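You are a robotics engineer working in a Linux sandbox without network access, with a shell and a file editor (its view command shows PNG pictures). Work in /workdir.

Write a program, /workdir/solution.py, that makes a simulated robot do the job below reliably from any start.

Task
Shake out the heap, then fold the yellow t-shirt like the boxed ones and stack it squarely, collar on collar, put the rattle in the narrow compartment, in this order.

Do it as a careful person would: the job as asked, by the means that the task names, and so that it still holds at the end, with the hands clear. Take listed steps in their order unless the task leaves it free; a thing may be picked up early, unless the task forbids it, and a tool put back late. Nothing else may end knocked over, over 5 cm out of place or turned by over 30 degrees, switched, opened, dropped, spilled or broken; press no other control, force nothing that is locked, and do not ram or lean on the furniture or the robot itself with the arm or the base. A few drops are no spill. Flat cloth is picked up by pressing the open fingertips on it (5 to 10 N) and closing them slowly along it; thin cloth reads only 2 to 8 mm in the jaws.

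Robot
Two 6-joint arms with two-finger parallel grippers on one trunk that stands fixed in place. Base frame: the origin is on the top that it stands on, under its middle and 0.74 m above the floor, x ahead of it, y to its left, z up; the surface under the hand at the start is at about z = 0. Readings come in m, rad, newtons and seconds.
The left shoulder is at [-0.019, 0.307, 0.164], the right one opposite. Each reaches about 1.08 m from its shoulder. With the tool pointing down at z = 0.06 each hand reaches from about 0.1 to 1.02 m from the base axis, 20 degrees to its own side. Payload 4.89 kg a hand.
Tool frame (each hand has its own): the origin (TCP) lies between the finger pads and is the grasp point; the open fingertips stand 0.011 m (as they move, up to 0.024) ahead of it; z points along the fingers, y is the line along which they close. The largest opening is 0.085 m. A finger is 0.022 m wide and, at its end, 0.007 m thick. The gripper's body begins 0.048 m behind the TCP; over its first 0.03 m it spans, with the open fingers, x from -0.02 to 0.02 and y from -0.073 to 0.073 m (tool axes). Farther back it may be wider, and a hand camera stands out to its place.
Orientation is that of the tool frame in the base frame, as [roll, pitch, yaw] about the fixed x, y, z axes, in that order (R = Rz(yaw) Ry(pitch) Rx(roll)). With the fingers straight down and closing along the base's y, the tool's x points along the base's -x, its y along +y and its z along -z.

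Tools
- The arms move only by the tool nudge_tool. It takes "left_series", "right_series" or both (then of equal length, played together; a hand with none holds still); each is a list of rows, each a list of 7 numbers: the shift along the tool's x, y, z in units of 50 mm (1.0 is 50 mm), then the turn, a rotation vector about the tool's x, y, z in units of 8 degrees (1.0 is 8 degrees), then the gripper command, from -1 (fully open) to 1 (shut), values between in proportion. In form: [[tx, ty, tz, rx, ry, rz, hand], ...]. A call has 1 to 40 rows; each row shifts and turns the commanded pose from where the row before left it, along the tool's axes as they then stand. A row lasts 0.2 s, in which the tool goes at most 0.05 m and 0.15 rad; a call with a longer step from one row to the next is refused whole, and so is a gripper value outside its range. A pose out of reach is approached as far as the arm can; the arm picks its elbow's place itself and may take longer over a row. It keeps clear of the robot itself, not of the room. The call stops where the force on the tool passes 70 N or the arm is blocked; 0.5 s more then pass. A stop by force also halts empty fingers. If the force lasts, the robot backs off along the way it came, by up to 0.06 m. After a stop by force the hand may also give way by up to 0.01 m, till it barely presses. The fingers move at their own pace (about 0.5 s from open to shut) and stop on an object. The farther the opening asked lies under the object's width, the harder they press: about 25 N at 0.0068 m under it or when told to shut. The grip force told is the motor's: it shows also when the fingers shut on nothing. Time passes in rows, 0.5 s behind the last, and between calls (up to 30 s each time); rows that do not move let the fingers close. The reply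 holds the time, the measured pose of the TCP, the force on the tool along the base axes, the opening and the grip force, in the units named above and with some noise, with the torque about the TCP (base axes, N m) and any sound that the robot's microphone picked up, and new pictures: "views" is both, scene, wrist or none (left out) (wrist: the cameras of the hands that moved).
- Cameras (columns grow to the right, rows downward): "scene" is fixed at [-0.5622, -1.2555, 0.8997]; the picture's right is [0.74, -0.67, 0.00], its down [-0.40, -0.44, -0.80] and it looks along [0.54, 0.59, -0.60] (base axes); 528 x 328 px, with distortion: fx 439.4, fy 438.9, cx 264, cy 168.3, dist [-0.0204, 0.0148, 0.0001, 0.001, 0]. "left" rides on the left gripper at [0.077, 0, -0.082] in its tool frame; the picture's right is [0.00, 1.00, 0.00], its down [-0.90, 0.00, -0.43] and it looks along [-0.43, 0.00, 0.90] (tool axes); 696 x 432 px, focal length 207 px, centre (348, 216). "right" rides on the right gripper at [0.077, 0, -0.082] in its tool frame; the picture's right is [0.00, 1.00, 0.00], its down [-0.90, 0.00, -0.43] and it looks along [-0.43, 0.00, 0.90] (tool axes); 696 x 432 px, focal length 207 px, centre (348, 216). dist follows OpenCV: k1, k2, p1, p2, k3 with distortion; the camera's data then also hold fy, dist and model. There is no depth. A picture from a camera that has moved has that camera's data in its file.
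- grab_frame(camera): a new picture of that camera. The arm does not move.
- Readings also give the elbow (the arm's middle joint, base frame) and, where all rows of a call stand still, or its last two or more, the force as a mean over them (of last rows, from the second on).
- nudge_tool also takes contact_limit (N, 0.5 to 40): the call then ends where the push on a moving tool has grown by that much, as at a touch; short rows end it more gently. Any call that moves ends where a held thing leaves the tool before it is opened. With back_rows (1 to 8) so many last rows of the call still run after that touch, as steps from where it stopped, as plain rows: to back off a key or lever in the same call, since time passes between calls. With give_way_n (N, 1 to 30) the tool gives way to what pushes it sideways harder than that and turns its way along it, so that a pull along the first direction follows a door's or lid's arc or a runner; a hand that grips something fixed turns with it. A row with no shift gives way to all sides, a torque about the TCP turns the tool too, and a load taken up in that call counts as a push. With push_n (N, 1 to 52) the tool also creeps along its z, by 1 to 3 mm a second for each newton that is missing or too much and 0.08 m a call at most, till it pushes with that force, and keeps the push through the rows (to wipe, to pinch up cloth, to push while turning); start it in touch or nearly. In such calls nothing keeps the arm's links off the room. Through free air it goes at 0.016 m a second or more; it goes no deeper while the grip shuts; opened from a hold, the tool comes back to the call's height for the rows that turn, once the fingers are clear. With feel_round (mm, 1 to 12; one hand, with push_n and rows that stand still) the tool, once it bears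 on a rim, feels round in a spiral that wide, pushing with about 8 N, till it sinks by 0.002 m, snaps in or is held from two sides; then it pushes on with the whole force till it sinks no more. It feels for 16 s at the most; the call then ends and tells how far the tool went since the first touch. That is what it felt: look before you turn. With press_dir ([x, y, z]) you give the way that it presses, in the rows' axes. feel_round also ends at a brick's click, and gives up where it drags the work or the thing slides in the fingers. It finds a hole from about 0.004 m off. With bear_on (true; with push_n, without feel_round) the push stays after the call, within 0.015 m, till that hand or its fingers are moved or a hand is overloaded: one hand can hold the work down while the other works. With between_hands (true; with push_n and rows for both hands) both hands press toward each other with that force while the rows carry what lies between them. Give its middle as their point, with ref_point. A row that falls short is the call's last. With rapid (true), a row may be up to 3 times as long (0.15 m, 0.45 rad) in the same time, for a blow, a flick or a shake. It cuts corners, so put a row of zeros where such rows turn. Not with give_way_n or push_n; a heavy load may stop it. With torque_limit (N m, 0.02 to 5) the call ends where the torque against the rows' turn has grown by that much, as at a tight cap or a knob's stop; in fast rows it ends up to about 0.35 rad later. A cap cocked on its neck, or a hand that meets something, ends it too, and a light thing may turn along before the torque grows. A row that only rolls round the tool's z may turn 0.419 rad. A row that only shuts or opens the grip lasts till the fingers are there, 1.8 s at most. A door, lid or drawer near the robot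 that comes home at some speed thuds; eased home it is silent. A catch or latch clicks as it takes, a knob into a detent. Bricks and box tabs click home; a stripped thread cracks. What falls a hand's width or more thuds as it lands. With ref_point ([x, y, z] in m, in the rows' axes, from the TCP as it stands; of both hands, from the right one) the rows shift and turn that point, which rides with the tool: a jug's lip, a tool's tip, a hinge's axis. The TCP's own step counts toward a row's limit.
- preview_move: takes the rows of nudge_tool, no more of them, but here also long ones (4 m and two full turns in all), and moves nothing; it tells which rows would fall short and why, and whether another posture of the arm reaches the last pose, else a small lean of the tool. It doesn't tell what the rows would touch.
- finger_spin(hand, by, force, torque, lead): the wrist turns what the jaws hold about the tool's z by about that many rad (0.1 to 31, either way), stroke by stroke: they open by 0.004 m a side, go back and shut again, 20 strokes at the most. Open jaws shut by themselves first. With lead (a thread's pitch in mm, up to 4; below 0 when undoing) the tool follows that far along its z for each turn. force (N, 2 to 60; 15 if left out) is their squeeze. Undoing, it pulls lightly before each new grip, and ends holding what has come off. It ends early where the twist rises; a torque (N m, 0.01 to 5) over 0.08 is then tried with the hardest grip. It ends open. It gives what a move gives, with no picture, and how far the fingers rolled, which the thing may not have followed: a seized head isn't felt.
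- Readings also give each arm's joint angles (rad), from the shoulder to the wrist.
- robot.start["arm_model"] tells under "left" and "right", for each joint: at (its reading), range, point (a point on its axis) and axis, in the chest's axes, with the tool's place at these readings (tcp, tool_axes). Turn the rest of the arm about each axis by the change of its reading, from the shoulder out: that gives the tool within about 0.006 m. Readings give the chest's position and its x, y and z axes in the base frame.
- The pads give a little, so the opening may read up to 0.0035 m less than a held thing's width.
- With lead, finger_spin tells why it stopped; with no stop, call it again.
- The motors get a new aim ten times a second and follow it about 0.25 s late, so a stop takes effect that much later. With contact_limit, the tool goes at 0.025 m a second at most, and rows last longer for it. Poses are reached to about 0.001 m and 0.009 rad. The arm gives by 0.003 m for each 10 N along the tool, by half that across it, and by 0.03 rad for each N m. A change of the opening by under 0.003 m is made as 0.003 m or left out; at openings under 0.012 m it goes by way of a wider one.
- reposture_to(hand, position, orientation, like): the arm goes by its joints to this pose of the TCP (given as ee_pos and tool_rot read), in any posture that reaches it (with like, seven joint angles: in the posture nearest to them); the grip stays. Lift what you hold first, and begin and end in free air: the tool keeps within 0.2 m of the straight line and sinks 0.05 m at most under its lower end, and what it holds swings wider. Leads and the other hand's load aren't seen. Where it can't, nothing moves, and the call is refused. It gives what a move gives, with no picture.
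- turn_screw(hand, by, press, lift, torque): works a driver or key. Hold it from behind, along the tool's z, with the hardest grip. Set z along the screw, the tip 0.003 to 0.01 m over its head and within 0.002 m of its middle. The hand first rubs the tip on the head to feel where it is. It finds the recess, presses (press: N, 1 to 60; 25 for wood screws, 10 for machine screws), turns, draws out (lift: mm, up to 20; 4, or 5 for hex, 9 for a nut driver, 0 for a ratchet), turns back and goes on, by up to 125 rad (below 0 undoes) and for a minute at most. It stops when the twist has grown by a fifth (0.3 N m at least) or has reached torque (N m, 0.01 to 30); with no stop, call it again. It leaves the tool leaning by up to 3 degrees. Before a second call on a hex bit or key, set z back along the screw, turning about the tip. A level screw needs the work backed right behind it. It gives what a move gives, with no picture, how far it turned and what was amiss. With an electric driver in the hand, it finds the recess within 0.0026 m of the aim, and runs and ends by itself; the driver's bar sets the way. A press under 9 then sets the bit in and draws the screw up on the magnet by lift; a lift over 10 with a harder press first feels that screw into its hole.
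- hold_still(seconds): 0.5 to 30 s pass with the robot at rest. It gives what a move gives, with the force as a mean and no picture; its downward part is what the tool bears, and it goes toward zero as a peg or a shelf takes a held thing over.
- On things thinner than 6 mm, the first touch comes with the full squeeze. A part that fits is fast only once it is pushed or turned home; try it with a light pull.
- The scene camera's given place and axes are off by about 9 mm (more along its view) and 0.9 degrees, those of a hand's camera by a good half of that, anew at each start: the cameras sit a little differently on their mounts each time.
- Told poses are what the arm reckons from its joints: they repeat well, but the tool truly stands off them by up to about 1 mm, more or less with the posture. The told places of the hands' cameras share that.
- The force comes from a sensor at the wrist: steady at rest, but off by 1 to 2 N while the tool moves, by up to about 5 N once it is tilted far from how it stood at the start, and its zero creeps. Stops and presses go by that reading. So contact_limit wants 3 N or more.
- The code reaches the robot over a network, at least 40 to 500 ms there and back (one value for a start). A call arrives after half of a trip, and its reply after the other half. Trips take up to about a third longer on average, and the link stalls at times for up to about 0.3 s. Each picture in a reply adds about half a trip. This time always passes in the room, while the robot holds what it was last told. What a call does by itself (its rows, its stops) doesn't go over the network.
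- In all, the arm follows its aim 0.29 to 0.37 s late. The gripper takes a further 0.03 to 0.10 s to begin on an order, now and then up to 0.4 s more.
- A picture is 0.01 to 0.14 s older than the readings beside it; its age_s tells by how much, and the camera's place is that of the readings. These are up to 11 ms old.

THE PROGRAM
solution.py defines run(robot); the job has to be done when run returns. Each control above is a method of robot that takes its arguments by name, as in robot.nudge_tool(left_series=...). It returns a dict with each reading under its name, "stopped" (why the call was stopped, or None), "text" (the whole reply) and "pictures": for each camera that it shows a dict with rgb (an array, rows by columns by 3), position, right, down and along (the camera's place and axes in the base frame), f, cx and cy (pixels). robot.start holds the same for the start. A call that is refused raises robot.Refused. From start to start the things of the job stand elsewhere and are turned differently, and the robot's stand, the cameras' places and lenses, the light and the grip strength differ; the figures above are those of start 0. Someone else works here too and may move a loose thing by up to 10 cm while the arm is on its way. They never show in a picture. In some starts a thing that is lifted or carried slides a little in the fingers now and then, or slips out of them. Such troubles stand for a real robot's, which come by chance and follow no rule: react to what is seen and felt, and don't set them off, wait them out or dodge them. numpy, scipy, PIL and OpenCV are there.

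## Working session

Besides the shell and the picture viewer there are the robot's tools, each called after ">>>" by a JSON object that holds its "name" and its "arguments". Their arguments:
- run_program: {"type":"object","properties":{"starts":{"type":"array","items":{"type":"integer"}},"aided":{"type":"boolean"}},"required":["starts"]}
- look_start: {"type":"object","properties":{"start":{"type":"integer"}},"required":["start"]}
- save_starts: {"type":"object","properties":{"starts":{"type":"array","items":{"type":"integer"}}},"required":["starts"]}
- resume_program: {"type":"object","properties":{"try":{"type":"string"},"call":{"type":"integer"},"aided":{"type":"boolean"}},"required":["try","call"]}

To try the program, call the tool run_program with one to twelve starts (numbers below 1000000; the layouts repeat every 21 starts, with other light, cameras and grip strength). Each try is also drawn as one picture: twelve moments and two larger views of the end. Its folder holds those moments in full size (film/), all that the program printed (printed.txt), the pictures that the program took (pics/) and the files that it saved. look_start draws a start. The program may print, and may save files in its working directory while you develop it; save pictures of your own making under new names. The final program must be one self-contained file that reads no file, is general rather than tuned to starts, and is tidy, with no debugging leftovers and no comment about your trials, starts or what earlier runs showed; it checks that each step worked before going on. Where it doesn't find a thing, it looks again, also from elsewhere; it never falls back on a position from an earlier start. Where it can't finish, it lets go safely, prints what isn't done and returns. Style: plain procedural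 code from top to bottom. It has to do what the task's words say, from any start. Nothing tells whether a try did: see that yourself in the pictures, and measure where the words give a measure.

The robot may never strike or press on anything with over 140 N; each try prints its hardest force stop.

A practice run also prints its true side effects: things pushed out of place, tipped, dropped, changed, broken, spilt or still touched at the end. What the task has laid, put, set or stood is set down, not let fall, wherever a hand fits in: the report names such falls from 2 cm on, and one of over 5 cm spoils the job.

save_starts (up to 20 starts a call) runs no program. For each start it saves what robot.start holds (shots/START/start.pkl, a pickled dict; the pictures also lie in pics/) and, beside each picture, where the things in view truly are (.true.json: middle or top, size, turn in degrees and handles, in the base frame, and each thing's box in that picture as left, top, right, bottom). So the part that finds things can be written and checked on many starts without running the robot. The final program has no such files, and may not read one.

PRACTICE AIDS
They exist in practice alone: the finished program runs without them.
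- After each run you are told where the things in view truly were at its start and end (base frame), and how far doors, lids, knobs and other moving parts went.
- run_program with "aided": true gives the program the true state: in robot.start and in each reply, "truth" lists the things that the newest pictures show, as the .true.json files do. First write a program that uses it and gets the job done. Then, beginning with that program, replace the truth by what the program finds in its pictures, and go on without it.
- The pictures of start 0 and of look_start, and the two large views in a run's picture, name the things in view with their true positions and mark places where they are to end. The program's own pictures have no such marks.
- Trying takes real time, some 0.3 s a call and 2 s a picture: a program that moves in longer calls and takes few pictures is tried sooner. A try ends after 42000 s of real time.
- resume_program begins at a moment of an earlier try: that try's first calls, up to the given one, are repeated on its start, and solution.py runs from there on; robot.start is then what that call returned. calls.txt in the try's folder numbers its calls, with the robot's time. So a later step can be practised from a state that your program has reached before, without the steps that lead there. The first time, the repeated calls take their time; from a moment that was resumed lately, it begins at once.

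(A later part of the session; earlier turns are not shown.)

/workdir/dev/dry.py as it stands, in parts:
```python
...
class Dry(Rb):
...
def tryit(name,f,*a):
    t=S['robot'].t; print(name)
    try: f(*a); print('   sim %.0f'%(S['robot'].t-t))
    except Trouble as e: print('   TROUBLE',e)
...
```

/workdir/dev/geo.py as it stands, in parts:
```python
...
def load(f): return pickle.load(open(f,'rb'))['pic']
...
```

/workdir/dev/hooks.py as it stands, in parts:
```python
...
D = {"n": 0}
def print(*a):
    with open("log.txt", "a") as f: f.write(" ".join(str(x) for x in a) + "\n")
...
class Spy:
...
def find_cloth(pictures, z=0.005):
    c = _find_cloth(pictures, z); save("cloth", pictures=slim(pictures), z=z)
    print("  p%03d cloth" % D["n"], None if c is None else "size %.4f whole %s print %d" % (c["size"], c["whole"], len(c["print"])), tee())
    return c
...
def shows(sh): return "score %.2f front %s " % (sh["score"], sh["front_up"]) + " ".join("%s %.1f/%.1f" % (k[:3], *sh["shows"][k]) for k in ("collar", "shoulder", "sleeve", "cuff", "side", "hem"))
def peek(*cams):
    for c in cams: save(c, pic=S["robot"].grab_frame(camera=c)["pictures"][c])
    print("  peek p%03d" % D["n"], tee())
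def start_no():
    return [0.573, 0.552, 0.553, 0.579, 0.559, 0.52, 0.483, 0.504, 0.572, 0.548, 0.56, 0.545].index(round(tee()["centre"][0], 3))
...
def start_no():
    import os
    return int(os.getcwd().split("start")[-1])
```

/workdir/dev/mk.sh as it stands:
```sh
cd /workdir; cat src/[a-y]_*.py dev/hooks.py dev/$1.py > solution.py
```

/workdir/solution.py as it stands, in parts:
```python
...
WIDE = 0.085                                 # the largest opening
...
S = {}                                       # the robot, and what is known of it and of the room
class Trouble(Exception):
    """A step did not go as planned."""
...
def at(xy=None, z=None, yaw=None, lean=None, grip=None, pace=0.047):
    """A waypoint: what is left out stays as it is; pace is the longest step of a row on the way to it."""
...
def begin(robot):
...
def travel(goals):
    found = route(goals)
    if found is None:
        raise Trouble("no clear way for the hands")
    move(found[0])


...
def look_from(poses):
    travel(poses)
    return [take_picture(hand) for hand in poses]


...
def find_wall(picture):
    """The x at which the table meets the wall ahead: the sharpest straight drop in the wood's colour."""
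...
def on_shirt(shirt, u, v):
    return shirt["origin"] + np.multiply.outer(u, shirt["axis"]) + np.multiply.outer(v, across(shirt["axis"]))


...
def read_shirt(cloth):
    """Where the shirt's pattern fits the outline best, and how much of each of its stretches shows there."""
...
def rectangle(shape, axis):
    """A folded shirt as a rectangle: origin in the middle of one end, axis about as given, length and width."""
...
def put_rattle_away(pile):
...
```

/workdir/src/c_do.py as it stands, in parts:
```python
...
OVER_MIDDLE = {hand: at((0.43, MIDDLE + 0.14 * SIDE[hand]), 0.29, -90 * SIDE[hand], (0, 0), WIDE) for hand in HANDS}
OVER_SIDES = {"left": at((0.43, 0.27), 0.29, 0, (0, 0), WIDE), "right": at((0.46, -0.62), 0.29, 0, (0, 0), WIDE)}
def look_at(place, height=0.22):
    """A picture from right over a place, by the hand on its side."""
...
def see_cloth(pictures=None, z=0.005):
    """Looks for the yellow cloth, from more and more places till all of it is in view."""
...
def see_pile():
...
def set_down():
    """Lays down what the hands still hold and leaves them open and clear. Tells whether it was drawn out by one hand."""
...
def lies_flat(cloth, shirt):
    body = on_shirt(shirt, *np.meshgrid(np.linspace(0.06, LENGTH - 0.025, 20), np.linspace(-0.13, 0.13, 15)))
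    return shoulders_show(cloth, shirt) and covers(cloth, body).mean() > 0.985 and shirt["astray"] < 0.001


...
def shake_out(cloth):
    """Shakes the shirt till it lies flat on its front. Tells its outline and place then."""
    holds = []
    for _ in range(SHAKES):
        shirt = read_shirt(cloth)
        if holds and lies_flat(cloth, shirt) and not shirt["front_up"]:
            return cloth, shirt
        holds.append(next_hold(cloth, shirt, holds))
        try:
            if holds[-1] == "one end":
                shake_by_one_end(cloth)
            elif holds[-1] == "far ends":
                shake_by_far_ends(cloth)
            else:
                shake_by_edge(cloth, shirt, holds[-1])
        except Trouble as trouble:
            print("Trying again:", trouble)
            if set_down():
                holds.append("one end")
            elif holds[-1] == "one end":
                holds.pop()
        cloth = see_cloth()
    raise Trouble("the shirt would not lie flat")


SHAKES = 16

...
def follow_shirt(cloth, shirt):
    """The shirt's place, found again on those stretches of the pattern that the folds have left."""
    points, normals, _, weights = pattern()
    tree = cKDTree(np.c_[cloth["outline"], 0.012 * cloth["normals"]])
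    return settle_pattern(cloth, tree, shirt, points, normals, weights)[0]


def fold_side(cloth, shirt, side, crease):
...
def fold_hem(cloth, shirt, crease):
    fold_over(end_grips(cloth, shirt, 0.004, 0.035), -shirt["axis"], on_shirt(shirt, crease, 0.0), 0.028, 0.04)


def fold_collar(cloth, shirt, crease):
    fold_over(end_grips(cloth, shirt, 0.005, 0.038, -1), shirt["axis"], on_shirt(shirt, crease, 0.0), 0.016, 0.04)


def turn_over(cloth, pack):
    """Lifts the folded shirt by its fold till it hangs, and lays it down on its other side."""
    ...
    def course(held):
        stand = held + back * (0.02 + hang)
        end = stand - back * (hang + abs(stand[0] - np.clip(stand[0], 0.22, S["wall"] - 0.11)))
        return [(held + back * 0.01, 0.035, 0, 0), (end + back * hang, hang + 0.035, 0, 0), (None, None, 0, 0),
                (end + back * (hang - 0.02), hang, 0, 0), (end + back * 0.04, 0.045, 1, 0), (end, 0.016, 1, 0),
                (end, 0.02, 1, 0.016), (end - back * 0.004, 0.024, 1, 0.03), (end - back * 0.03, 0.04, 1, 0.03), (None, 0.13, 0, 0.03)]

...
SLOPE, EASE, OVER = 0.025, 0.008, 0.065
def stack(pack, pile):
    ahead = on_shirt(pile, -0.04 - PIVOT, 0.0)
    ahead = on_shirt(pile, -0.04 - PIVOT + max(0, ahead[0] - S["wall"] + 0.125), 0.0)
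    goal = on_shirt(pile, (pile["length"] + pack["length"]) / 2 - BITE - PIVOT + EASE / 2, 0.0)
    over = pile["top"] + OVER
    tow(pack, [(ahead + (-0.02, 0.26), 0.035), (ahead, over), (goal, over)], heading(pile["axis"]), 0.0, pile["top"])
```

```bash
cd /workdir; python - <<'E'
def sub(f, a, b):
    s=open(f).read(); assert s.count(a)==1,(f,a,s.count(a))
    open(f,'w').write(s.replace(a,b))
C='src/c_do.py'
sub(C,'np.clip(stand[0], 0.22,','np.clip(stand[0], 0.24,')
sub(C,'''    holds = []
    for _ in range(SHAKES):
        shirt = read_shirt(cloth)
        if holds and lies_flat(cloth, shirt) and not shirt["front_up"]:
            return cloth, shirt
        holds.append''','''    holds, shirt = [], read_shirt(cloth)
    for _ in range(SHAKES):
        holds.append''')
sub(C,'''        cloth = see_cloth()
    raise Trouble("the shirt would not lie flat")''','''        cloth = see_cloth()
        shirt = read_shirt(cloth)
        if lies_flat(cloth, shirt) and not shirt["front_up"]:
            return cloth, shirt
    raise Trouble("the shirt would not lie flat")''')
E
cat >> dev/hooks.py <<'E'
_next_hold, _lies_flat = next_hold, lies_flat
def next_hold(cloth, shirt, holds):
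    h = _next_hold(cloth, shirt, holds); print("HOLD", h, "|", shows(shirt)); return h
def stage(*a): print("STAGE t=%.0f" % D["t"], *a)
E
cat > dev/e9.py <<'E'
def run(robot):
    global TWIST, EASE, OVER, SHAKES
    begin(Spy(robot)); i = start_no() % 100
    TWIST = [0, 25, 45][i % 3]; EASE = [0.0, 0.01][i % 2]; OVER = [0.065, 0.045][i // 2 % 2]; SHAKES = 6; collar = i in (1, 5, 6, 8)
    print("VARIANT twist", TWIST, "ease", EASE, "over", OVER, "collar", collar)
    pile = None
    try:
        pictures = look_from(OVER_SIDES); S["wall"] = find_wall(pictures[0]) - 0.003; print("wall", S["wall"])
        pile = see_pile()
        cloth = see_cloth(look_at(find_cloth(pictures)["inside"].mean(0)))
        cloth, shirt = shake_out(cloth)
        stage("flat", shows(shirt))
        for side in (1, -1):
            fold_side(cloth, shirt, side, pile["width"] / 2 + 0.001)
            cloth = see_cloth(); shirt = follow_shirt(cloth, shirt)
        strip = rectangle(cloth, shirt["axis"]); stage("strip", strip, shirt)
        if collar:
            try:
                fold_collar(cloth, strip, 0.226)
                axis = -strip["axis"]; place = on_shirt(strip, 0.335, 0.0)
            except Trouble as t:
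                print("collar failed", t); set_down(); collar = False; cloth = see_cloth(); strip = rectangle(cloth, shirt["axis"])
        if not collar:
            fold_hem(cloth, strip, 0.228)
            cloth = see_cloth(look_at(on_shirt(strip, 0.115, 0.0)), 0.012); pack = rectangle(cloth, strip["axis"]); stage("pack", pack)
            turn_over(cloth, pack)
            axis = -pack["axis"]; place = (S["pose"]["left"] + S["pose"]["right"])[:2] / 2 + 0.13 * pack["axis"]
        cloth = see_cloth(look_at(place), 0.012); pack = rectangle(cloth, axis); stage("front up", pack)
        stack(pack, pile)
        c = on_shirt(pile, 0.115, 0.0)
        cloth = see_cloth(look_from({"right": at(c + (0.10, 0), 0.22, 0, (-20, 0), WIDE)}), 0.058)
        stage("stacked", rectangle(cloth, pile["axis"]), pile)
        peek("scene")
    except Exception:
        print(traceback.format_exc())
    try:
        set_down()
        put_rattle_away(pile); stage("rattle in")
        travel({})
    except Exception:
        print(traceback.format_exc())
E
sh dev/mk.sh e9; python - <<'E'
exec(open('/workdir/solution.py').read())
print
E
cat > /tmp/t6.py <<'E'
exec(open('/workdir/dev/dry.py').read())
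for f in sorted(glob.glob('/workdir/runs/008*/p00[3-9]_cloth.pkl'))+['/workdir/runs/011_start2/p004_cloth.pkl']:
    d=pickle.load(open(f,'rb')); S['wall']=d['wall']; c=find_cloth(d['pictures']); s=read_shirt(c)
    print(f[14:],next_hold(c,s,[]),lies_flat(c,s),s['front_up'])
for st in range(20):
    begin(Dry(st)); w=S['wall']; tryit('%d wall %.3f'%(st,w),travel,OVER_SIDES)
begin(Dry(2)); S['wall']=0.74
d=pickle.load(open('/workdir/runs/008_start2/p003_cloth.pkl','rb')); tryit('one',shake_by_one_end,find_cloth(d['pictures']))
d=pickle.load(open('/workdir/runs/008_start2/p004_cloth.pkl','rb')); tryit('far',shake_by_far_ends,find_cloth(d['pictures']))
d=pickle.load(open('/workdir/runs/008_start2/p005_cloth.pkl','rb')); c=find_cloth(d['pictures'])
for TWIST in (0,25,45): travel(OVER_MIDDLE); tryit('sh',shake_by_edge,c,read_shirt(c),'shoulders')
d=pickle.load(open('/workdir/runs/008_start0/p005_cloth.pkl','rb')); c=find_cloth(d['pictures']);travel(OVER_MIDDLE); tryit('hem',shake_by_edge,c,read_shirt(c),'hem')
E
python /tmp/t6.py 2>&1 | cut -c1-220 | tr '\n' ';' | sed 's/;   sim/ sim/g' | tr ';' '\n'; ls runs/016_start120/; head -c 600 runs/016_start120/calls.txt
```

```text
008_start0/p003_cloth.pkl one end False False
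008_start0/p004_cloth.pkl one end False False
008_start0/p005_cloth.pkl hem False False
008_start0/p007_cloth.pkl one end False True
008_start0/p009_cloth.pkl shoulders False False
008_start1/p003_cloth.pkl one end False False
008_start1/p004_cloth.pkl one end False True
008_start1/p005_cloth.pkl one end False False
008_start1/p007_cloth.pkl one end False False
008_start1/p009_cloth.pkl one end False False
008_start2/p003_cloth.pkl one end False False
008_start2/p004_cloth.pkl one end False False
008_start2/p005_cloth.pkl shoulders False False
008_start2/p007_cloth.pkl shoulders True False
008_start2/p009_cloth.pkl shoulders True False
008_start3/p003_cloth.pkl one end False False
008_start3/p004_cloth.pkl one end False False
008_start3/p005_cloth.pkl one end False False
008_start3/p007_cloth.pkl shoulders False True
008_start4/p003_cloth.pkl one end False False
008_start4/p004_cloth.pkl one end False False
008_start4/p005_cloth.pkl one end False False
008_start4/p007_cloth.pkl shoulders False False
008_start4/p009_cloth.pkl one end False False
008_start5/p003_cloth.pkl one end False False
008_start5/p004_cloth.pkl one end False True
008_start5/p005_cloth.pkl shoulders False False
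008_start5/p007_cloth.pkl shoulders True False
008_start5/p009_cloth.pkl hem False False
011_start2/p004_cloth.pkl shoulders True False
0 wall 0.680 sim 3
1 wall 0.680 sim 3
2 wall 0.680 sim 3
3 wall 0.680 sim 3
4 wall 0.680 sim 3
5 wall 0.680 sim 3
6 wall 0.680 sim 3
7 wall 0.680 sim 3
8 wall 0.680 sim 3
9 wall 0.680 sim 3
10 wall 0.680 sim 2
11 wall 0.680 sim 3
12 wall 0.680 sim 3
13 wall 0.680 sim 3
14 wall 0.680 sim 3
15 wall 0.724 sim 3
16 wall 0.724 sim 3
17 wall 0.680 sim 3
18 wall 0.680 sim 3
19 wall 0.680 sim 2
one
   room 0.035 cpu 0.1 {'right': array([  0.484,  -0.579,  -0.003, 131.606,   0.   ,   0.   ])}    sim 21
far
   room 0.022 cpu 0.0 {'left': array([   0.379,    0.119,   -0.003, -104.542,    0.   ,    0.   ]), 'right': array([  0.413,  -0.266,  -0.003, 119.263,   0.   ,   0.   ])} 0 -1  sim 23
sh
   room 0.030 cpu 0.0 {'left': array([   0.547,   -0.044,   -0.003, -127.178,    0.   ,    0.   ]), 'right': array([ 0.377, -0.254, -0.003, 52.822,  0.   ,  0.   ])} -22 1.0  sim 16
sh
   room 0.030 cpu 0.0 {'left': array([   0.547,   -0.044,   -0.003, -127.178,    0.   ,    0.   ]), 'right': array([ 0.377, -0.254, -0.003, 52.822,  0.   ,  0.   ])} -22 1.0  sim 16
sh
   room 0.030 cpu 0.0 {'left': array([   0.547,   -0.044,   -0.003, -127.178,    0.   ,    0.   ]), 'right': array([ 0.377, -0.254, -0.003, 52.822,  0.   ,  0.   ])} -22 1.0  sim 17
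hem
   room 0.030 cpu 0.0 {'left': array([   0.563,    0.008,   -0.003, -103.427,    0.   ,    0.   ]), 'right': array([ 0.503, -0.255, -0.003, 76.573,  0.   ,  0.   ])} -22 1.0  sim 16
film
film.png
log.txt
pics
printed.txt
solution.pyhead: cannot open 'runs/016_start120/calls.txt' for reading: No such file or directory
```

>>> {"name": "run_program", "arguments": {"starts": [200,201,202,203,204,205,206,207,208,209,210,211], "aided": true}}

```text
start 200: the program ran to its end; ended at 222 s after 82 calls; force stops 0; side effects: none; picture: runs/018_start200/film.png
truly, at the start (base frame, m): yellow t-shirt middle [0.545, -0.575, 0.028], its own corners (two of the hem, then the upper outer ends) [[0.488, -0.543, 0.002], [0.495, -0.635, 0.002], [0.518, -0.668, 0.001], [0.522, -0.485, 0.001]], the middle of its top edge [0.637, -0.619, 0.002], 20% lying open; narrow compartment top [0.049, -0.659, 0.004], turned -88.0 degrees; folded red t-shirt middle [0.222, -0.654, 0.035], turned -87.0 degrees; folded green t-shirt middle [0.231, -0.651, 0.014], turned -88.0 degrees
truly, at the end (base frame, m): yellow t-shirt middle [0.394, -0.022, 0.007], its own corners (two of the hem, then the upper outer ends) [[0.543, -0.166, 0.002], [0.307, -0.281, 0.015], [0.52, -0.024, 0.007], [0.469, 0.168, 0.001]], the middle of its top edge [0.328, 0.154, 0.006], 57% lying open; rattle middle [0.046, -0.644, 0.02], turned -89.0 degrees; narrow compartment top [0.049, -0.659, 0.004], turned -88.0 degrees; folded red t-shirt middle [0.222, -0.654, 0.035], turned -87.0 degrees; folded green t-shirt middle [0.231, -0.651, 0.014], turned -88.0 degrees; keepsake box middle [0.186, -0.654, 0.015], turned -88.0 degrees

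start 201: the program ran to its end; ended at 208 s after 86 calls; force stops 0; side effects: none; picture: runs/018_start201/film.png
truly, at the start (base frame, m): yellow t-shirt middle [0.544, -0.663, 0.028], its own corners (two of the hem, then the upper outer ends) [[0.493, -0.622, 0.002], [0.484, -0.713, 0.002], [0.502, -0.751, 0.001], [0.535, -0.57, 0.001]], the middle of its top edge [0.627, -0.721, 0.002], 20% lying open; rattle middle [0.083, -0.029, 0.016], turned -88.0 degrees; narrow compartment top [0.03, -0.743, 0.004], turned -98.0 degrees; folded red t-shirt middle [0.201, -0.768, 0.035], turned -97.0 degrees; light switch rocker middle [0.734, -0.9, 0.403], turned to 7.0 degrees (shut -7.0, open 7.0); folded green t-shirt middle [0.208, -0.773, 0.014], turned -98.0 degrees; keepsake box middle [0.166, -0.761, 0.015], turned -98.0 degrees
truly, at the end (base frame, m): yellow t-shirt middle [0.382, -0.056, 0.007], its own corners (two of the hem, then the upper outer ends) [[0.464, 0.137, 0.002], [0.373, 0.176, 0.003], [0.551, -0.113, 0.007], [0.457, -0.224, 0.007]], the middle of its top edge [0.321, -0.237, 0.007], 51% lying open; rattle middle [0.035, -0.73, 0.02], turned 82.0 degrees; narrow compartment top [0.03, -0.743, 0.004], turned -98.0 degrees; folded red t-shirt middle [0.201, -0.768, 0.035], turned -97.0 degrees; folded green t-shirt middle [0.207, -0.773, 0.014], turned -98.0 degrees
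truly, parts that move: light switch rocker turns from -7 (shut) to 7 (open) degrees: 7 at the start, 7 to 7 on the way, 7 at the end

start 202: the program ran to its end; ended at 214 s after 83 calls; force stops 0; side effects: none; picture: runs/018_start202/film.png
truly, at the start (base frame, m): yellow t-shirt middle [0.493, -0.716, 0.028], its own corners (two of the hem, then the upper outer ends) [[0.428, -0.719, 0.002], [0.483, -0.793, 0.002], [0.52, -0.809, 0.001], [0.425, -0.652, 0.001]], the middle of its top edge [0.594, -0.704, 0.002], 21% lying open; rattle middle [0.107, 0.057, 0.016], turned -63.0 degrees; narrow compartment top [0.056, -0.766, 0.004], turned -80.0 degrees; folded red t-shirt middle [0.226, -0.738, 0.035], turned -79.0 degrees; folded green t-shirt middle [0.234, -0.729, 0.014], turned -81.0 degrees; keepsake box middle [0.191, -0.742, 0.015], turned -80.0 degrees
truly, at the end (base frame, m): yellow t-shirt middle [0.361, -0.03, 0.014], its own corners (two of the hem, then the upper outer ends) [[0.449, -0.286, 0.002], [0.38, -0.083, 0.001], [0.3, 0.082, 0.001], [0.393, -0.033, 0.001]], the middle of its top edge [0.262, 0.099, 0.013], 35% lying open; rattle middle [0.053, -0.744, 0.02], turned 99.0 degrees; narrow compartment top [0.055, -0.766, 0.004], turned -80.0 degrees; folded red t-shirt middle [0.226, -0.738, 0.035], turned -79.0 degrees; folded green t-shirt middle [0.234, -0.729, 0.014], turned -81.0 degrees; keepsake box middle [0.191, -0.742, 0.015], turned -80.0 degrees

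start 203: the program ran to its end; ended at 183 s after 70 calls; force stops 0; side effects: none; picture: runs/018_start203/film.png
truly, at the start (base frame, m): yellow t-shirt middle [0.511, -0.773, 0.028], its own corners (two of the hem, then the upper outer ends) [[0.454, -0.741, 0.002], [0.461, -0.832, 0.002], [0.484, -0.866, 0.001], [0.488, -0.683, 0.001]], the middle of its top edge [0.603, -0.817, 0.002], 20% lying open; rattle middle [0.105, 0.062, 0.016], turned -84.0 degrees; narrow compartment top [0.057, -0.673, 0.004], turned -100.0 degrees; folded red t-shirt middle [0.226, -0.705, 0.035], turned -99.0 degrees; folded green t-shirt middle [0.233, -0.711, 0.014], turned -101.0 degrees; keepsake box middle [0.192, -0.697, 0.015], turned -100.0 degrees
truly, at the end (base frame, m): yellow t-shirt middle [0.352, -0.038, 0.011], its own corners (two of the hem, then the upper outer ends) [[0.308, 0.0, 0.003], [0.385, -0.157, 0.001], [0.253, -0.207, 0.001], [0.424, 0.211, 0.012]], the middle of its top edge [0.378, -0.033, 0.034], 43% lying open; rattle middle [0.051, -0.699, 0.02], turned 80.0 degrees; narrow compartment top [0.057, -0.673, 0.004], turned -100.0 degrees; folded red t-shirt middle [0.226, -0.705, 0.035], turned -99.0 degrees; folded green t-shirt middle [0.233, -0.711, 0.014], turned -101.0 degrees; keepsake box middle [0.192, -0.697, 0.015], turned -100.0 degrees

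start 204: the program ran to its end; ended at 216 s after 84 calls; force stops 0; side effects: none; picture: runs/018_start204/film.png
truly, at the start (base frame, m): yellow t-shirt middle [0.586, -0.601, 0.028], its own corners (two of the hem, then the upper outer ends) [[0.522, -0.588, 0.002], [0.556, -0.672, 0.002], [0.589, -0.697, 0.001], [0.536, -0.522, 0.001]], the middle of its top edge [0.687, -0.613, 0.002], 20% lying open; rattle middle [0.05, 0.136, 0.016], turned -124.0 degrees; narrow compartment top [0.099, -0.651, 0.004], turned -95.0 degrees
truly, at the end (base frame, m): yellow t-shirt middle [0.488, -0.034, 0.005], its own corners (two of the hem, then the upper outer ends) [[0.237, -0.148, 0.009], [0.388, 0.024, 0.002], [0.536, 0.127, 0.007], [0.557, -0.267, 0.003]], the middle of its top edge [0.669, -0.044, 0.002], 78% lying open; rattle middle [0.101, -0.634, 0.02], turned 84.0 degrees; narrow compartment top [0.099, -0.651, 0.004], turned -95.0 degrees; folded red t-shirt middle [0.271, -0.669, 0.035], turned -95.0 degrees; folded green t-shirt middle [0.278, -0.672, 0.014], turned -96.0 degrees; keepsake box middle [0.236, -0.664, 0.015], turned -95.0 degrees
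truly, parts that move: light switch rocker turns from -7 (shut) to 7 (open) degrees: 7 at the start, 7 to 7 on the way, 7 at the end

start 205: the program ran to its end; ended at 225 s after 83 calls; force stops 0; side effects: none; picture: runs/018_start205/film.png
truly, at the start (base frame, m): yellow t-shirt middle [0.605, -0.745, 0.028], its own corners (two of the hem, then the upper outer ends) [[0.543, -0.725, 0.002], [0.569, -0.813, 0.002], [0.599, -0.841, 0.001], [0.563, -0.661, 0.001]], the middle of its top edge [0.704, -0.768, 0.002], 20% lying open; rattle middle [0.105, -0.037, 0.016], turned 77.0 degrees; narrow compartment top [0.097, -0.65, 0.004], turned -99.0 degrees
truly, at the end (base frame, m): yellow t-shirt middle [0.347, 0.004, 0.014], its own corners (two of the hem, then the upper outer ends) [[0.3, -0.176, 0.002], [0.245, -0.157, 0.002], [0.417, -0.028, 0.001], [0.354, -0.013, 0.025]], the middle of its top edge [0.424, 0.19, 0.009], 32% lying open; rattle middle [0.107, -0.631, 0.02], turned -99.0 degrees; narrow compartment top [0.097, -0.65, 0.004], turned -99.0 degrees; folded red t-shirt middle [0.268, -0.678, 0.035], turned -98.0 degrees; folded green t-shirt middle [0.274, -0.684, 0.014], turned -99.0 degrees; keepsake box middle [0.233, -0.67, 0.015], turned -99.0 degrees
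truly, parts that move: light switch rocker turns from -7 (shut) to 7 (open) degrees: 7 at the start, 7 to 7 on the way, 7 at the end

start 206: the program ran to its end; ended at 218 s after 77 calls; force stops 0; side effects: none; picture: runs/018_start206/film.png
truly, at the start (base frame, m): yellow t-shirt middle [0.589, -0.648, 0.028], its own corners (two of the hem, then the upper outer ends) [[0.523, -0.653, 0.002], [0.58, -0.725, 0.002], [0.618, -0.74, 0.001], [0.519, -0.586, 0.001]], the middle of its top edge [0.689, -0.633, 0.002], 21% lying open; rattle middle [0.096, 0.118, 0.016], turned 56.0 degrees; narrow compartment top [0.035, -0.664, 0.004], turned -87.0 degrees; light switch rocker middle [0.734, -0.8, 0.403], turned to 7.0 degrees (shut -7.0, open 7.0); folded red t-shirt middle [0.208, -0.657, 0.035], turned -86.0 degrees; folded green t-shirt middle [0.217, -0.653, 0.014], turned -88.0 degrees
truly, at the end (base frame, m): yellow t-shirt middle [0.394, -0.048, 0.005], its own corners (two of the hem, then the upper outer ends) [[0.616, 0.084, 0.002], [0.602, -0.219, 0.004], [0.325, -0.248, 0.002], [0.312, 0.157, 0.001]], the middle of its top edge [0.207, -0.045, 0.002], 89% lying open; rattle middle [0.039, -0.643, 0.02], turned -87.0 degrees; narrow compartment top [0.035, -0.664, 0.004], turned -87.0 degrees; folded red t-shirt middle [0.207, -0.657, 0.035], turned -86.0 degrees; folded green t-shirt middle [0.217, -0.653, 0.014], turned -88.0 degrees; keepsake box middle [0.172, -0.657, 0.015], turned -87.0 degrees
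truly, parts that move: light switch rocker turns from -7 (shut) to 7 (open) degrees: 7 at the start, 7 to 7 on the way, 7 at the end

start 207: the program ran to its end; ended at 241 s after 90 calls; force stops 0; side effects: none; picture: runs/018_start207/film.png
truly, at the start (base frame, m): yellow t-shirt middle [0.588, -0.674, 0.028], its own corners (two of the hem, then the upper outer ends) [[0.531, -0.643, 0.002], [0.54, -0.734, 0.002], [0.564, -0.767, 0.001], [0.563, -0.584, 0.001]], the middle of its top edge [0.682, -0.715, 0.002], 20% lying open; rattle middle [0.103, 0.037, 0.016], turned -86.0 degrees; narrow compartment top [0.103, -0.742, 0.004], turned -97.0 degrees; folded red t-shirt middle [0.274, -0.767, 0.035], turned -97.0 degrees; folded green t-shirt middle [0.281, -0.771, 0.014], turned -98.0 degrees; keepsake box middle [0.239, -0.76, 0.015], turned -97.0 degrees
truly, at the end (base frame, m): yellow t-shirt middle [0.259, -0.772, 0.065], its own corners (two of the hem, then the upper outer ends) [[0.331, -0.763, 0.055], [0.349, -0.817, 0.054], [0.265, -0.739, 0.091], [0.296, -0.722, 0.065]], the middle of its top edge [0.368, -0.757, 0.054], 22% lying open; rattle middle [0.108, -0.731, 0.02], turned 83.0 degrees; narrow compartment top [0.103, -0.742, 0.004], turned -97.0 degrees; folded red t-shirt middle [0.274, -0.767, 0.035], turned -97.0 degrees; folded green t-shirt middle [0.281, -0.771, 0.014], turned -98.0 degrees; keepsake box middle [0.239, -0.76, 0.015], turned -97.0 degrees
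truly, parts that move: light switch rocker turns from -7 (shut) to 7 (open) degrees: 7 at the start, 7 to 7 on the way, 7 at the end

start 208: the program ran to its end; ended at 178 s after 68 calls; force stops 0; side effects: none; picture: runs/018_start208/film.png
truly, at the start (base frame, m): yellow t-shirt middle [0.575, -0.588, 0.028], its own corners (two of the hem, then the upper outer ends) [[0.523, -0.548, 0.002], [0.517, -0.64, 0.002], [0.535, -0.676, 0.001], [0.564, -0.495, 0.001]], the middle of its top edge [0.66, -0.644, 0.002], 20% lying open; rattle middle [0.104, 0.077, 0.016], turned 118.0 degrees; narrow compartment top [0.014, -0.669, 0.004], turned -87.0 degrees; folded red t-shirt middle [0.187, -0.661, 0.035], turned -86.0 degrees; folded green t-shirt middle [0.196, -0.656, 0.014], turned -87.0 degrees; keepsake box middle [0.151, -0.661, 0.015], turned -87.0 degrees; light switch rocker middle [0.734, -0.8, 0.403], turned to 7.0 degrees (shut -7.0, open 7.0)
truly, at the end (base frame, m): yellow t-shirt middle [0.377, -0.02, 0.006], its own corners (two of the hem, then the upper outer ends) [[0.3, -0.294, 0.012], [0.47, -0.082, 0.002], [0.356, 0.22, 0.007], [0.544, -0.12, 0.01]], the middle of its top edge [0.457, 0.12, 0.002], 57% lying open; rattle middle [0.016, -0.643, 0.02], turned -86.0 degrees; narrow compartment top [0.014, -0.669, 0.004], turned -87.0 degrees; folded red t-shirt middle [0.187, -0.661, 0.035], turned -86.0 degrees; folded green t-shirt middle [0.196, -0.656, 0.014], turned -87.0 degrees; keepsake box middle [0.151, -0.661, 0.015], turned -87.0 degrees
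truly, parts that move: light switch rocker turns from -7 (shut) to 7 (open) degrees: 7 at the start, 7 to 7 on the way, 7 at the end

start 209: the program ran to its end; ended at 177 s after 69 calls; force stops 0; side effects: none; picture: runs/018_start209/film.png
truly, at the start (base frame, m): yellow t-shirt middle [0.468, -0.613, 0.028], its own corners (two of the hem, then the upper outer ends) [[0.415, -0.574, 0.002], [0.413, -0.666, 0.002], [0.432, -0.702, 0.001], [0.455, -0.52, 0.001]], the middle of its top edge [0.555, -0.666, 0.002], 21% lying open; rattle middle [0.059, 0.119, 0.016], turned 170.0 degrees; narrow compartment top [0.051, -0.707, 0.004], turned -95.0 degrees; light switch rocker middle [0.684, -0.85, 0.403], turned to 7.0 degrees (shut -7.0, open 7.0); folded red t-shirt middle [0.223, -0.726, 0.035], turned -95.0 degrees; folded green t-shirt middle [0.23, -0.73, 0.014], turned -96.0 degrees
truly, at the end (base frame, m): yellow t-shirt middle [0.343, 0.0, 0.008], its own corners (two of the hem, then the upper outer ends) [[0.282, -0.281, 0.009], [0.439, -0.131, 0.002], [0.402, 0.179, 0.001], [0.454, -0.004, 0.014]], the middle of its top edge [0.291, 0.172, 0.022], 50% lying open; rattle middle [0.057, -0.695, 0.02], turned 85.0 degrees; narrow compartment top [0.051, -0.707, 0.004], turned -95.0 degrees; folded red t-shirt middle [0.223, -0.726, 0.035], turned -95.0 degrees; folded green t-shirt middle [0.23, -0.73, 0.014], turned -96.0 degrees; keepsake box middle [0.188, -0.721, 0.015], turned -95.0 degrees
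truly, parts that move: light switch rocker turns from -7 (shut) to 7 (open) degrees: 7 at the start, 7 to 7 on the way, 7 at the end

start 210: the program ran to its end; ended at 208 s after 84 calls; force stops 0; side effects: none; picture: runs/018_start210/film.png
truly, at the start (base frame, m): yellow t-shirt middle [0.573, -0.659, 0.028], its own corners (two of the hem, then the upper outer ends) [[0.508, -0.649, 0.002], [0.547, -0.732, 0.002], [0.581, -0.755, 0.001], [0.519, -0.583, 0.001]], the middle of its top edge [0.674, -0.667, 0.002], 20% lying open; rattle middle [0.109, -0.004, 0.016], turned -118.0 degrees; narrow compartment top [0.045, -0.776, 0.004], turned -90.0 degrees; light switch rocker middle [0.734, -0.9, 0.403], turned to 7.0 degrees (shut -7.0, open 7.0); folded red t-shirt middle [0.218, -0.779, 0.035], turned -90.0 degrees; folded green t-shirt middle [0.225, -0.778, 0.014], turned -91.0 degrees
truly, at the end (base frame, m): yellow t-shirt middle [0.347, -0.067, 0.018], its own corners (two of the hem, then the upper outer ends) [[0.329, 0.085, 0.021], [0.311, 0.048, 0.017], [0.462, -0.144, 0.015], [0.397, -0.038, 0.001]], the middle of its top edge [0.35, -0.125, 0.033], 26% lying open; rattle middle [0.048, -0.75, 0.02], turned 88.0 degrees; narrow compartment top [0.045, -0.776, 0.004], turned -90.0 degrees; folded red t-shirt middle [0.218, -0.779, 0.035], turned -90.0 degrees; folded green t-shirt middle [0.225, -0.778, 0.014], turned -91.0 degrees
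truly, parts that move: light switch rocker turns from -7 (shut) to 7 (open) degrees: 7 at the start, 7 to 7 on the way, 7 at the end

start 211: the program ran to its end; ended at 178 s after 71 calls; force stops 0; side effects: none; picture: runs/018_start211/film.png
truly, at the start (base frame, m): yellow t-shirt middle [0.552, -0.71, 0.028], its own corners (two of the hem, then the upper outer ends) [[0.496, -0.676, 0.002], [0.5, -0.767, 0.002], [0.522, -0.802, 0.001], [0.532, -0.619, 0.001]], the middle of its top edge [0.642, -0.757, 0.002], 20% lying open; rattle middle [0.03, 0.112, 0.016], turned -144.0 degrees; narrow compartment top [0.007, -0.677, 0.004], turned -100.0 degrees; light switch rocker middle [0.684, -0.85, 0.403], turned to 7.0 degrees (shut -7.0, open 7.0); folded red t-shirt middle [0.177, -0.708, 0.035], turned -99.0 degrees; folded green t-shirt middle [0.184, -0.714, 0.014], turned -100.0 degrees
truly, at the end (base frame, m): yellow t-shirt middle [0.347, -0.083, 0.012], its own corners (two of the hem, then the upper outer ends) [[0.498, -0.029, 0.01], [0.31, 0.1, 0.002], [0.206, 0.035, 0.008], [0.392, -0.238, 0.034]], the middle of its top edge [0.37, -0.043, 0.006], 39% lying open; rattle middle [0.018, -0.652, 0.02], turned 81.0 degrees; narrow compartment top [0.007, -0.677, 0.004], turned -100.0 degrees; folded red t-shirt middle [0.177, -0.708, 0.035], turned -99.0 degrees; folded green t-shirt middle [0.184, -0.714, 0.014], turned -100.0 degrees; keepsake box middle [0.142, -0.7, 0.015], turned -100.0 degrees
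truly, parts that move: light switch rocker turns from -7 (shut) to 7 (open) degrees: 7 at the start, 7 to 7 on the way, 7 at the end
```

```bash
cd /workdir; for s in 200 201 202 203 204 205 206 207 208 209 210 211; do echo == $s; grep -E "HOLD|Trying|STAGE|Trouble|Error|VARIANT" runs/018_start$s/log.txt | cut -c1-150; done; python dev/show.py v/a.png 6 0.8 $(for s in 200 201 202 203 204 205; do ls runs/018_start$s/p*_cloth.pkl | tail -n 6; done);  python dev/show.py v/b.png 6 0.8 $(for s in 206 208 209 210 211; do ls runs/018_start$s/p*_cloth.pkl | tail -n 6; done; ls runs/018_start207/p*_cloth.pkl | tail -n +3)
```

```text
== 200
VARIANT twist 0 ease 0.0 over 0.065 collar False
HOLD one end | score 0.47 front False col 0.8/0.9 sho 0.3/0.4 sle 0.1/0.0 cuf 0.0/0.0 sid 0.0/0.0 hem 0.0/0.0
HOLD far ends | score 0.78 front False col 0.4/0.8 sho 0.8/0.9 sle 1.0/0.1 cuf 0.3/0.0 sid 0.0/0.0 hem 0.0/0.0
HOLD one end | score 0.65 front False col 0.0/0.0 sho 0.0/0.0 sle 0.0/0.1 cuf 0.2/0.7 sid 0.4/1.0 hem 1.0/1.0
HOLD far ends | score 0.69 front False col 0.8/0.6 sho 1.0/0.0 sle 0.5/0.5 cuf 0.0/0.5 sid 0.0/0.0 hem 0.0/0.0
HOLD one end | score 0.84 front False col 0.9/1.0 sho 0.8/0.2 sle 0.6/0.8 cuf 0.0/0.3 sid 0.0/0.0 hem 0.0/0.0
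HOLD far ends | score 0.73 front True col 1.0/1.0 sho 0.6/0.9 sle 0.0/0.0 cuf 0.0/0.0 sid 0.0/0.6 hem 0.0/0.0
    raise Trouble("the shirt would not lie flat")
<run_path>.Trouble: the shirt would not lie flat
STAGE t=218 rattle in
== 201
VARIANT twist 25 ease 0.01 over 0.065 collar True
HOLD one end | score 0.47 front False col 0.8/0.9 sho 0.2/0.4 sle 0.1/0.0 cuf 0.0/0.0 sid 0.0/0.0 hem 0.0/0.0
HOLD far ends | score 0.69 front False col 0.5/0.8 sho 0.9/0.1 sle 0.8/0.0 cuf 0.6/0.0 sid 0.0/0.0 hem 0.0/0.0
HOLD one end | score 0.74 front False col 0.2/0.1 sho 1.0/0.8 sle 1.0/0.4 cuf 0.2/0.4 sid 0.0/0.0 hem 0.0/0.0
HOLD far ends | score 0.59 front False col 1.0/0.6 sho 1.0/0.4 sle 0.4/0.0 cuf 0.3/0.0 sid 0.0/0.0 hem 0.0/0.0
HOLD one end | score 0.60 front False col 0.8/1.0 sho 0.0/1.0 sle 0.0/0.3 cuf 0.0/0.3 sid 0.0/0.2 hem 0.0/0.0
HOLD far ends | score 0.73 front False col 0.6/1.0 sho 1.0/1.0 sle 0.8/0.0 cuf 0.0/0.0 sid 0.0/0.0 hem 0.0/0.0
    raise Trouble("the shirt would not lie flat")
<run_path>.Trouble: the shirt would not lie flat
STAGE t=204 rattle in
== 202
VARIANT twist 45 ease 0.0 over 0.045 collar False
HOLD one end | score 0.48 front False col 0.8/1.0 sho 0.3/0.4 sle 0.1/0.0 cuf 0.0/0.0 sid 0.0/0.0 hem 0.0/0.0
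HOLD far ends | score 0.74 front False col 0.5/0.6 sho 1.0/0.5 sle 1.0/0.0 cuf 0.6/0.0 sid 0.0/0.0 hem 0.0/0.0
HOLD one end | score 0.69 front False col 0.2/0.3 sho 1.0/0.9 sle 1.0/0.1 cuf 0.1/0.2 sid 0.0/0.0 hem 0.0/0.0
HOLD far ends | score 0.61 front False col 0.8/0.5 sho 0.2/0.8 sle 0.1/0.2 cuf 0.7/0.0 sid 0.0/0.0 hem 0.0/0.0
HOLD shoulders | score 1.31 front False col 1.0/1.0 sho 1.0/1.0 sle 0.4/1.0 cuf 0.0/0.8 sid 0.0/0.9 hem 0.0/0.0
HOLD one end | score 0.88 front False col 0.8/0.1 sho 0.8/0.4 sle 0.2/0.4 cuf 0.0/0.2 sid 0.9/1.0 hem 0.0/0.1
    raise Trouble("the shirt would not lie flat")
<run_path>.Trouble: the shirt would not lie flat
STAGE t=210 rattle in
== 203
VARIANT twist 0 ease 0.01 over 0.045 collar False
HOLD one end | score 0.46 front False col 0.8/0.9 sho 0.2/0.4 sle 0.1/0.0 cuf 0.0/0.0 sid 0.0/0.0 hem 0.0/0.0
HOLD far ends | score 0.77 front True col 0.4/0.9 sho 0.9/0.9 sle 0.9/0.1 cuf 0.2/0.0 sid 0.0/0.0 hem 0.0/0.0
HOLD hem | score 0.64 front False col 0.0/0.0 sho 0.0/0.0 sle 0.0/0.0 cuf 0.1/0.6 sid 0.6/0.9 hem 1.0/1.0
HOLD one end | score 0.76 front True col 0.0/0.0 sho 0.3/0.3 sle 0.5/0.5 cuf 0.0/0.0 sid 0.4/0.9 hem 0.8/1.0
HOLD far ends | score 0.60 front True col 0.7/0.5 sho 0.8/0.8 sle 0.0/0.6 cuf 0.0/0.0 sid 0.0/0.0 hem 0.0/0.0
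HOLD one end | score 0.56 front False col 0.2/0.0 sho 1.0/0.2 sle 0.9/0.0 cuf 0.6/0.2 sid 0.2/0.0 hem 0.0/0.0
    raise Trouble("the shirt would not lie flat")
<run_path>.Trouble: the shirt would not lie flat
STAGE t=180 rattle in
== 204
VARIANT twist 25 ease 0.0 over 0.065 collar False
HOLD one end | score 0.48 front False col 0.8/0.9 sho 0.3/0.5 sle 0.1/0.0 cuf 0.0/0.0 sid 0.0/0.0 hem 0.0/0.0
HOLD far ends | score 0.76 front False col 0.2/0.9 sho 0.4/0.9 sle 0.8/0.4 cuf 0.4/0.0 sid 0.0/0.0 hem 0.0/0.0
HOLD shoulders | score 1.31 front False col 0.9/1.0 sho 1.0/0.8 sle 1.0/0.6 cuf 1.0/0.1 sid 0.5/0.0 hem 0.0/0.0
HOLD one end | score 1.03 front False col 0.0/0.0 sho 0.3/0.0 sle 0.8/0.8 cuf 0.9/0.2 sid 0.9/0.9 hem 0.7/0.4
HOLD far ends | score 0.67 front False col 0.8/0.8 sho 0.8/0.9 sle 0.0/0.5 cuf 0.0/0.1 sid 0.0/0.0 hem 0.0/0.0
HOLD shoulders | score 1.18 front False col 0.9/1.0 sho 0.5/1.0 sle 0.0/1.0 cuf 0.0/0.9 sid 0.0/0.9 hem 0.0/0.1
    raise Trouble("the shirt would not lie flat")
<run_path>.Trouble: the shirt would not lie flat
STAGE t=213 rattle in
== 205
VARIANT twist 45 ease 0.01 over 0.065 collar True
HOLD one end | score 0.47 front False col 0.8/0.9 sho 0.3/0.4 sle 0.1/0.0 cuf 0.0/0.0 sid 0.0/0.0 hem 0.0/0.0
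HOLD far ends | score 0.78 front False col 0.5/0.7 sho 1.0/0.5 sle 1.0/0.0 cuf 0.5/0.0 sid 0.0/0.0 hem 0.0/0.0
HOLD one end | score 0.70 front False col 0.2/0.2 sho 1.0/0.8 sle 0.9/0.4 cuf 0.1/0.3 sid 0.0/0.0 hem 0.0/0.0
HOLD far ends | score 0.61 front False col 1.0/0.7 sho 0.2/1.0 sle 0.0/0.6 cuf 0.0/0.0 sid 0.0/0.0 hem 0.0/0.0
Trying again: a hand lost the cloth
HOLD far ends | score 0.92 front True col 0.7/0.7 sho 1.0/1.0 sle 0.8/0.5 cuf 0.0/0.3 sid 0.0/0.0 hem 0.0/0.0
HOLD one end | score 0.50 front True col 0.2/0.2 sho 0.7/1.0 sle 0.3/0.5 cuf 0.0/0.3 sid 0.0/0.2 hem 0.0/0.0
    raise Trouble("the shirt would not lie flat")
<run_path>.Trouble: the shirt would not lie flat
STAGE t=222 rattle in
== 206
VARIANT twist 0 ease 0.0 over 0.045 collar True
HOLD one end | score 0.48 front False col 0.8/1.0 sho 0.3/0.4 sle 0.1/0.0 cuf 0.0/0.0 sid 0.0/0.0 hem 0.0/0.0
HOLD far ends | score 0.59 front True col 0.4/0.8 sho 0.8/0.0 sle 0.8/0.0 cuf 0.3/0.0 sid 0.4/0.0 hem 0.0/0.0
HOLD hem | score 0.75 front True col 0.0/0.0 sho 0.0/0.0 sle 0.0/0.2 cuf 0.2/0.7 sid 0.8/1.0 hem 1.0/1.0
HOLD one end | score 0.98 front False col 0.0/0.0 sho 0.2/0.1 sle 0.4/0.8 cuf 0.7/0.4 sid 0.9/1.0 hem 0.5/0.8
HOLD far ends | score 0.71 front False col 0.9/0.7 sho 0.3/1.0 sle 0.0/1.0 cuf 0.0/0.1 sid 0.0/0.0 hem 0.0/0.0
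HOLD shoulders | score 1.34 front True col 1.0/0.9 sho 1.0/1.0 sle 0.6/1.0 cuf 0.0/0.9 sid 0.0/0.8 hem 0.0/0.0
    raise Trouble("the shirt would not lie flat")
<run_path>.Trouble: the shirt would not lie flat
STAGE t=214 rattle in
== 207
VARIANT twist 25 ease 0.01 over 0.045 collar False
HOLD one end | score 0.48 front False col 0.8/0.9 sho 0.3/0.5 sle 0.1/0.0 cuf 0.0/0.0 sid 0.0/0.0 hem 0.0/0.0
HOLD far ends | score 0.65 front True col 0.5/0.8 sho 0.9/0.0 sle 1.0/0.0 cuf 0.5/0.0 sid 0.0/0.0 hem 0.0/0.0
HOLD shoulders | score 1.31 front False col 1.0/1.0 sho 1.0/1.0 sle 0.9/0.3 cuf 1.0/0.0 sid 0.8/0.0 hem 0.0/0.0
STAGE t=82 flat score 1.27 front False col 0.8/0.9 sho 1.0/1.0 sle 0.3/0.1 cuf 0.6/0.0 sid 1.0/1.0 hem 0.3/0.2
STAGE t=114 strip {'origin': array([ 0.661, -0.049]), 'axis': array([-0.999,  0.038]), 'length': np.float64(0.4294960053303519), 'width': np.float64(0
STAGE t=133 pack {'origin': array([ 0.659, -0.05 ]), 'axis': array([-1.   ,  0.027]), 'length': np.float64(0.21792220021621467), 'width': np.float64(0
STAGE t=152 front up {'origin': array([ 0.236, -0.03 ]), 'axis': array([ 0.998, -0.058]), 'length': np.float64(0.23976961437421285), 'width': np.float
STAGE t=183 stacked {'origin': array([ 0.385, -0.779]), 'axis': array([-1.   , -0.018]), 'length': np.float64(0.23880693727268976), 'width': np.float6
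STAGE t=237 rattle in
== 208
VARIANT twist 45 ease 0.0 over 0.065 collar True
HOLD one end | score 0.48 front False col 0.8/0.9 sho 0.3/0.4 sle 0.1/0.0 cuf 0.0/0.0 sid 0.0/0.0 hem 0.0/0.0
HOLD far ends | score 0.85 front True col 0.6/0.8 sho 1.0/0.9 sle 1.0/0.1 cuf 0.3/0.0 sid 0.0/0.0 hem 0.0/0.0
HOLD hem | score 0.69 front False col 0.0/0.0 sho 0.0/0.0 sle 0.0/0.1 cuf 0.2/0.7 sid 0.7/0.9 hem 1.0/1.0
HOLD hem | score 0.85 front True col 0.0/0.0 sho 0.3/0.2 sle 0.6/0.5 cuf 0.1/0.1 sid 0.8/0.8 hem 1.0/1.0
HOLD one end | score 1.03 front False col 0.4/0.1 sho 0.8/0.7 sle 0.3/1.0 cuf 0.0/0.8 sid 0.7/0.7 hem 0.0/0.0
HOLD far ends | score 0.50 front False col 0.9/0.8 sho 0.7/0.0 sle 1.0/0.0 cuf 0.0/0.0 sid 0.0/0.0 hem 0.0/0.0
    raise Trouble("the shirt would not lie flat")
<run_path>.Trouble: the shirt would not lie flat
STAGE t=175 rattle in
== 209
VARIANT twist 0 ease 0.01 over 0.065 collar False
HOLD one end | score 0.47 front False col 0.8/0.9 sho 0.3/0.5 sle 0.1/0.0 cuf 0.0/0.0 sid 0.0/0.0 hem 0.0/0.0
HOLD far ends | score 0.81 front True col 0.6/0.8 sho 1.0/0.1 sle 1.0/0.3 cuf 0.3/0.0 sid 0.0/0.1 hem 0.0/0.0
HOLD hem | score 0.65 front False col 0.0/0.0 sho 0.0/0.0 sle 0.0/0.1 cuf 0.1/0.6 sid 0.7/0.9 hem 1.0/1.0
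HOLD hem | score 0.86 front True col 0.0/0.0 sho 0.0/0.0 sle 0.7/0.5 cuf 0.5/0.0 sid 0.8/0.9 hem 1.0/1.0
HOLD one end | score 0.63 front False col 0.0/0.0 sho 0.0/0.0 sle 0.4/0.3 cuf 0.0/0.0 sid 1.0/1.0 hem 0.5/0.7
HOLD far ends | score 0.55 front False col 0.8/0.9 sho 0.0/0.9 sle 0.0/0.6 cuf 0.0/0.1 sid 0.0/0.0 hem 0.0/0.0
    raise Trouble("the shirt would not lie flat")
<run_path>.Trouble: the shirt would not lie flat
STAGE t=174 rattle in
== 210
VARIANT twist 25 ease 0.0 over 0.045 collar False
HOLD one end | score 0.48 front False col 0.8/0.9 sho 0.3/0.4 sle 0.1/0.0 cuf 0.0/0.0 sid 0.0/0.0 hem 0.0/0.0
HOLD far ends | score 0.53 front False col 0.8/0.8 sho 1.0/0.0 sle 0.2/0.0 cuf 0.0/0.0 sid 0.0/0.0 hem 0.0/0.0
HOLD one end | score 0.65 front False col 0.9/0.4 sho 1.0/0.0 sle 0.9/0.0 cuf 0.2/0.0 sid 0.0/0.0 hem 0.0/0.0
HOLD far ends | score 0.65 front True col 0.8/0.3 sho 0.3/0.5 sle 0.7/0.0 cuf 0.7/0.0 sid 0.0/0.0 hem 0.0/0.0
HOLD one end | score 0.81 front True col 1.0/0.8 sho 0.9/0.1 sle 0.9/0.0 cuf 0.7/0.0 sid 0.0/0.0 hem 0.0/0.0
HOLD far ends | score 0.67 front True col 0.8/0.8 sho 0.5/0.9 sle 0.0/0.4 cuf 0.0/0.2 sid 0.0/0.0 hem 0.0/0.0
    raise Trouble("the shirt would not lie flat")
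<run_path>.Trouble: the shirt would not lie flat
STAGE t=204 rattle in
== 211
VARIANT twist 45 ease 0.01 over 0.045 collar False
HOLD one end | score 0.46 front False col 0.8/0.9 sho 0.3/0.5 sle 0.0/0.0 cuf 0.0/0.0 sid 0.0/0.0 hem 0.0/0.0
HOLD far ends | score 0.80 front False col 0.5/0.7 sho 0.9/1.0 sle 0.2/0.8 cuf 0.0/0.3 sid 0.0/0.0 hem 0.0/0.0
HOLD shoulders | score 1.14 front False col 1.0/0.8 sho 1.0/0.7 sle 0.9/0.2 cuf 0.9/0.0 sid 0.6/0.0 hem 0.0/0.0
HOLD hem | score 0.64 front False col 0.0/0.0 sho 0.0/0.0 sle 0.0/0.2 cuf 0.2/0.1 sid 0.9/1.0 hem 0.9/1.0
Trying again: no clear way to take hold of the cloth
HOLD hem | score 0.64 front False col 0.0/0.0 sho 0.0/0.0 sle 0.0/0.2 cuf 0.2/0.1 sid 0.9/1.0 hem 0.9/1.0
Trying again: no clear way to take hold of the cloth
HOLD one end | score 0.64 front False col 0.0/0.0 sho 0.0/0.0 sle 0.0/0.2 cuf 0.2/0.1 sid 0.9/1.0 hem 0.9/1.0
    raise Trouble("the shirt would not lie flat")
<run_path>.Trouble: the shirt would not lie flat
STAGE t=175 rattle in
```

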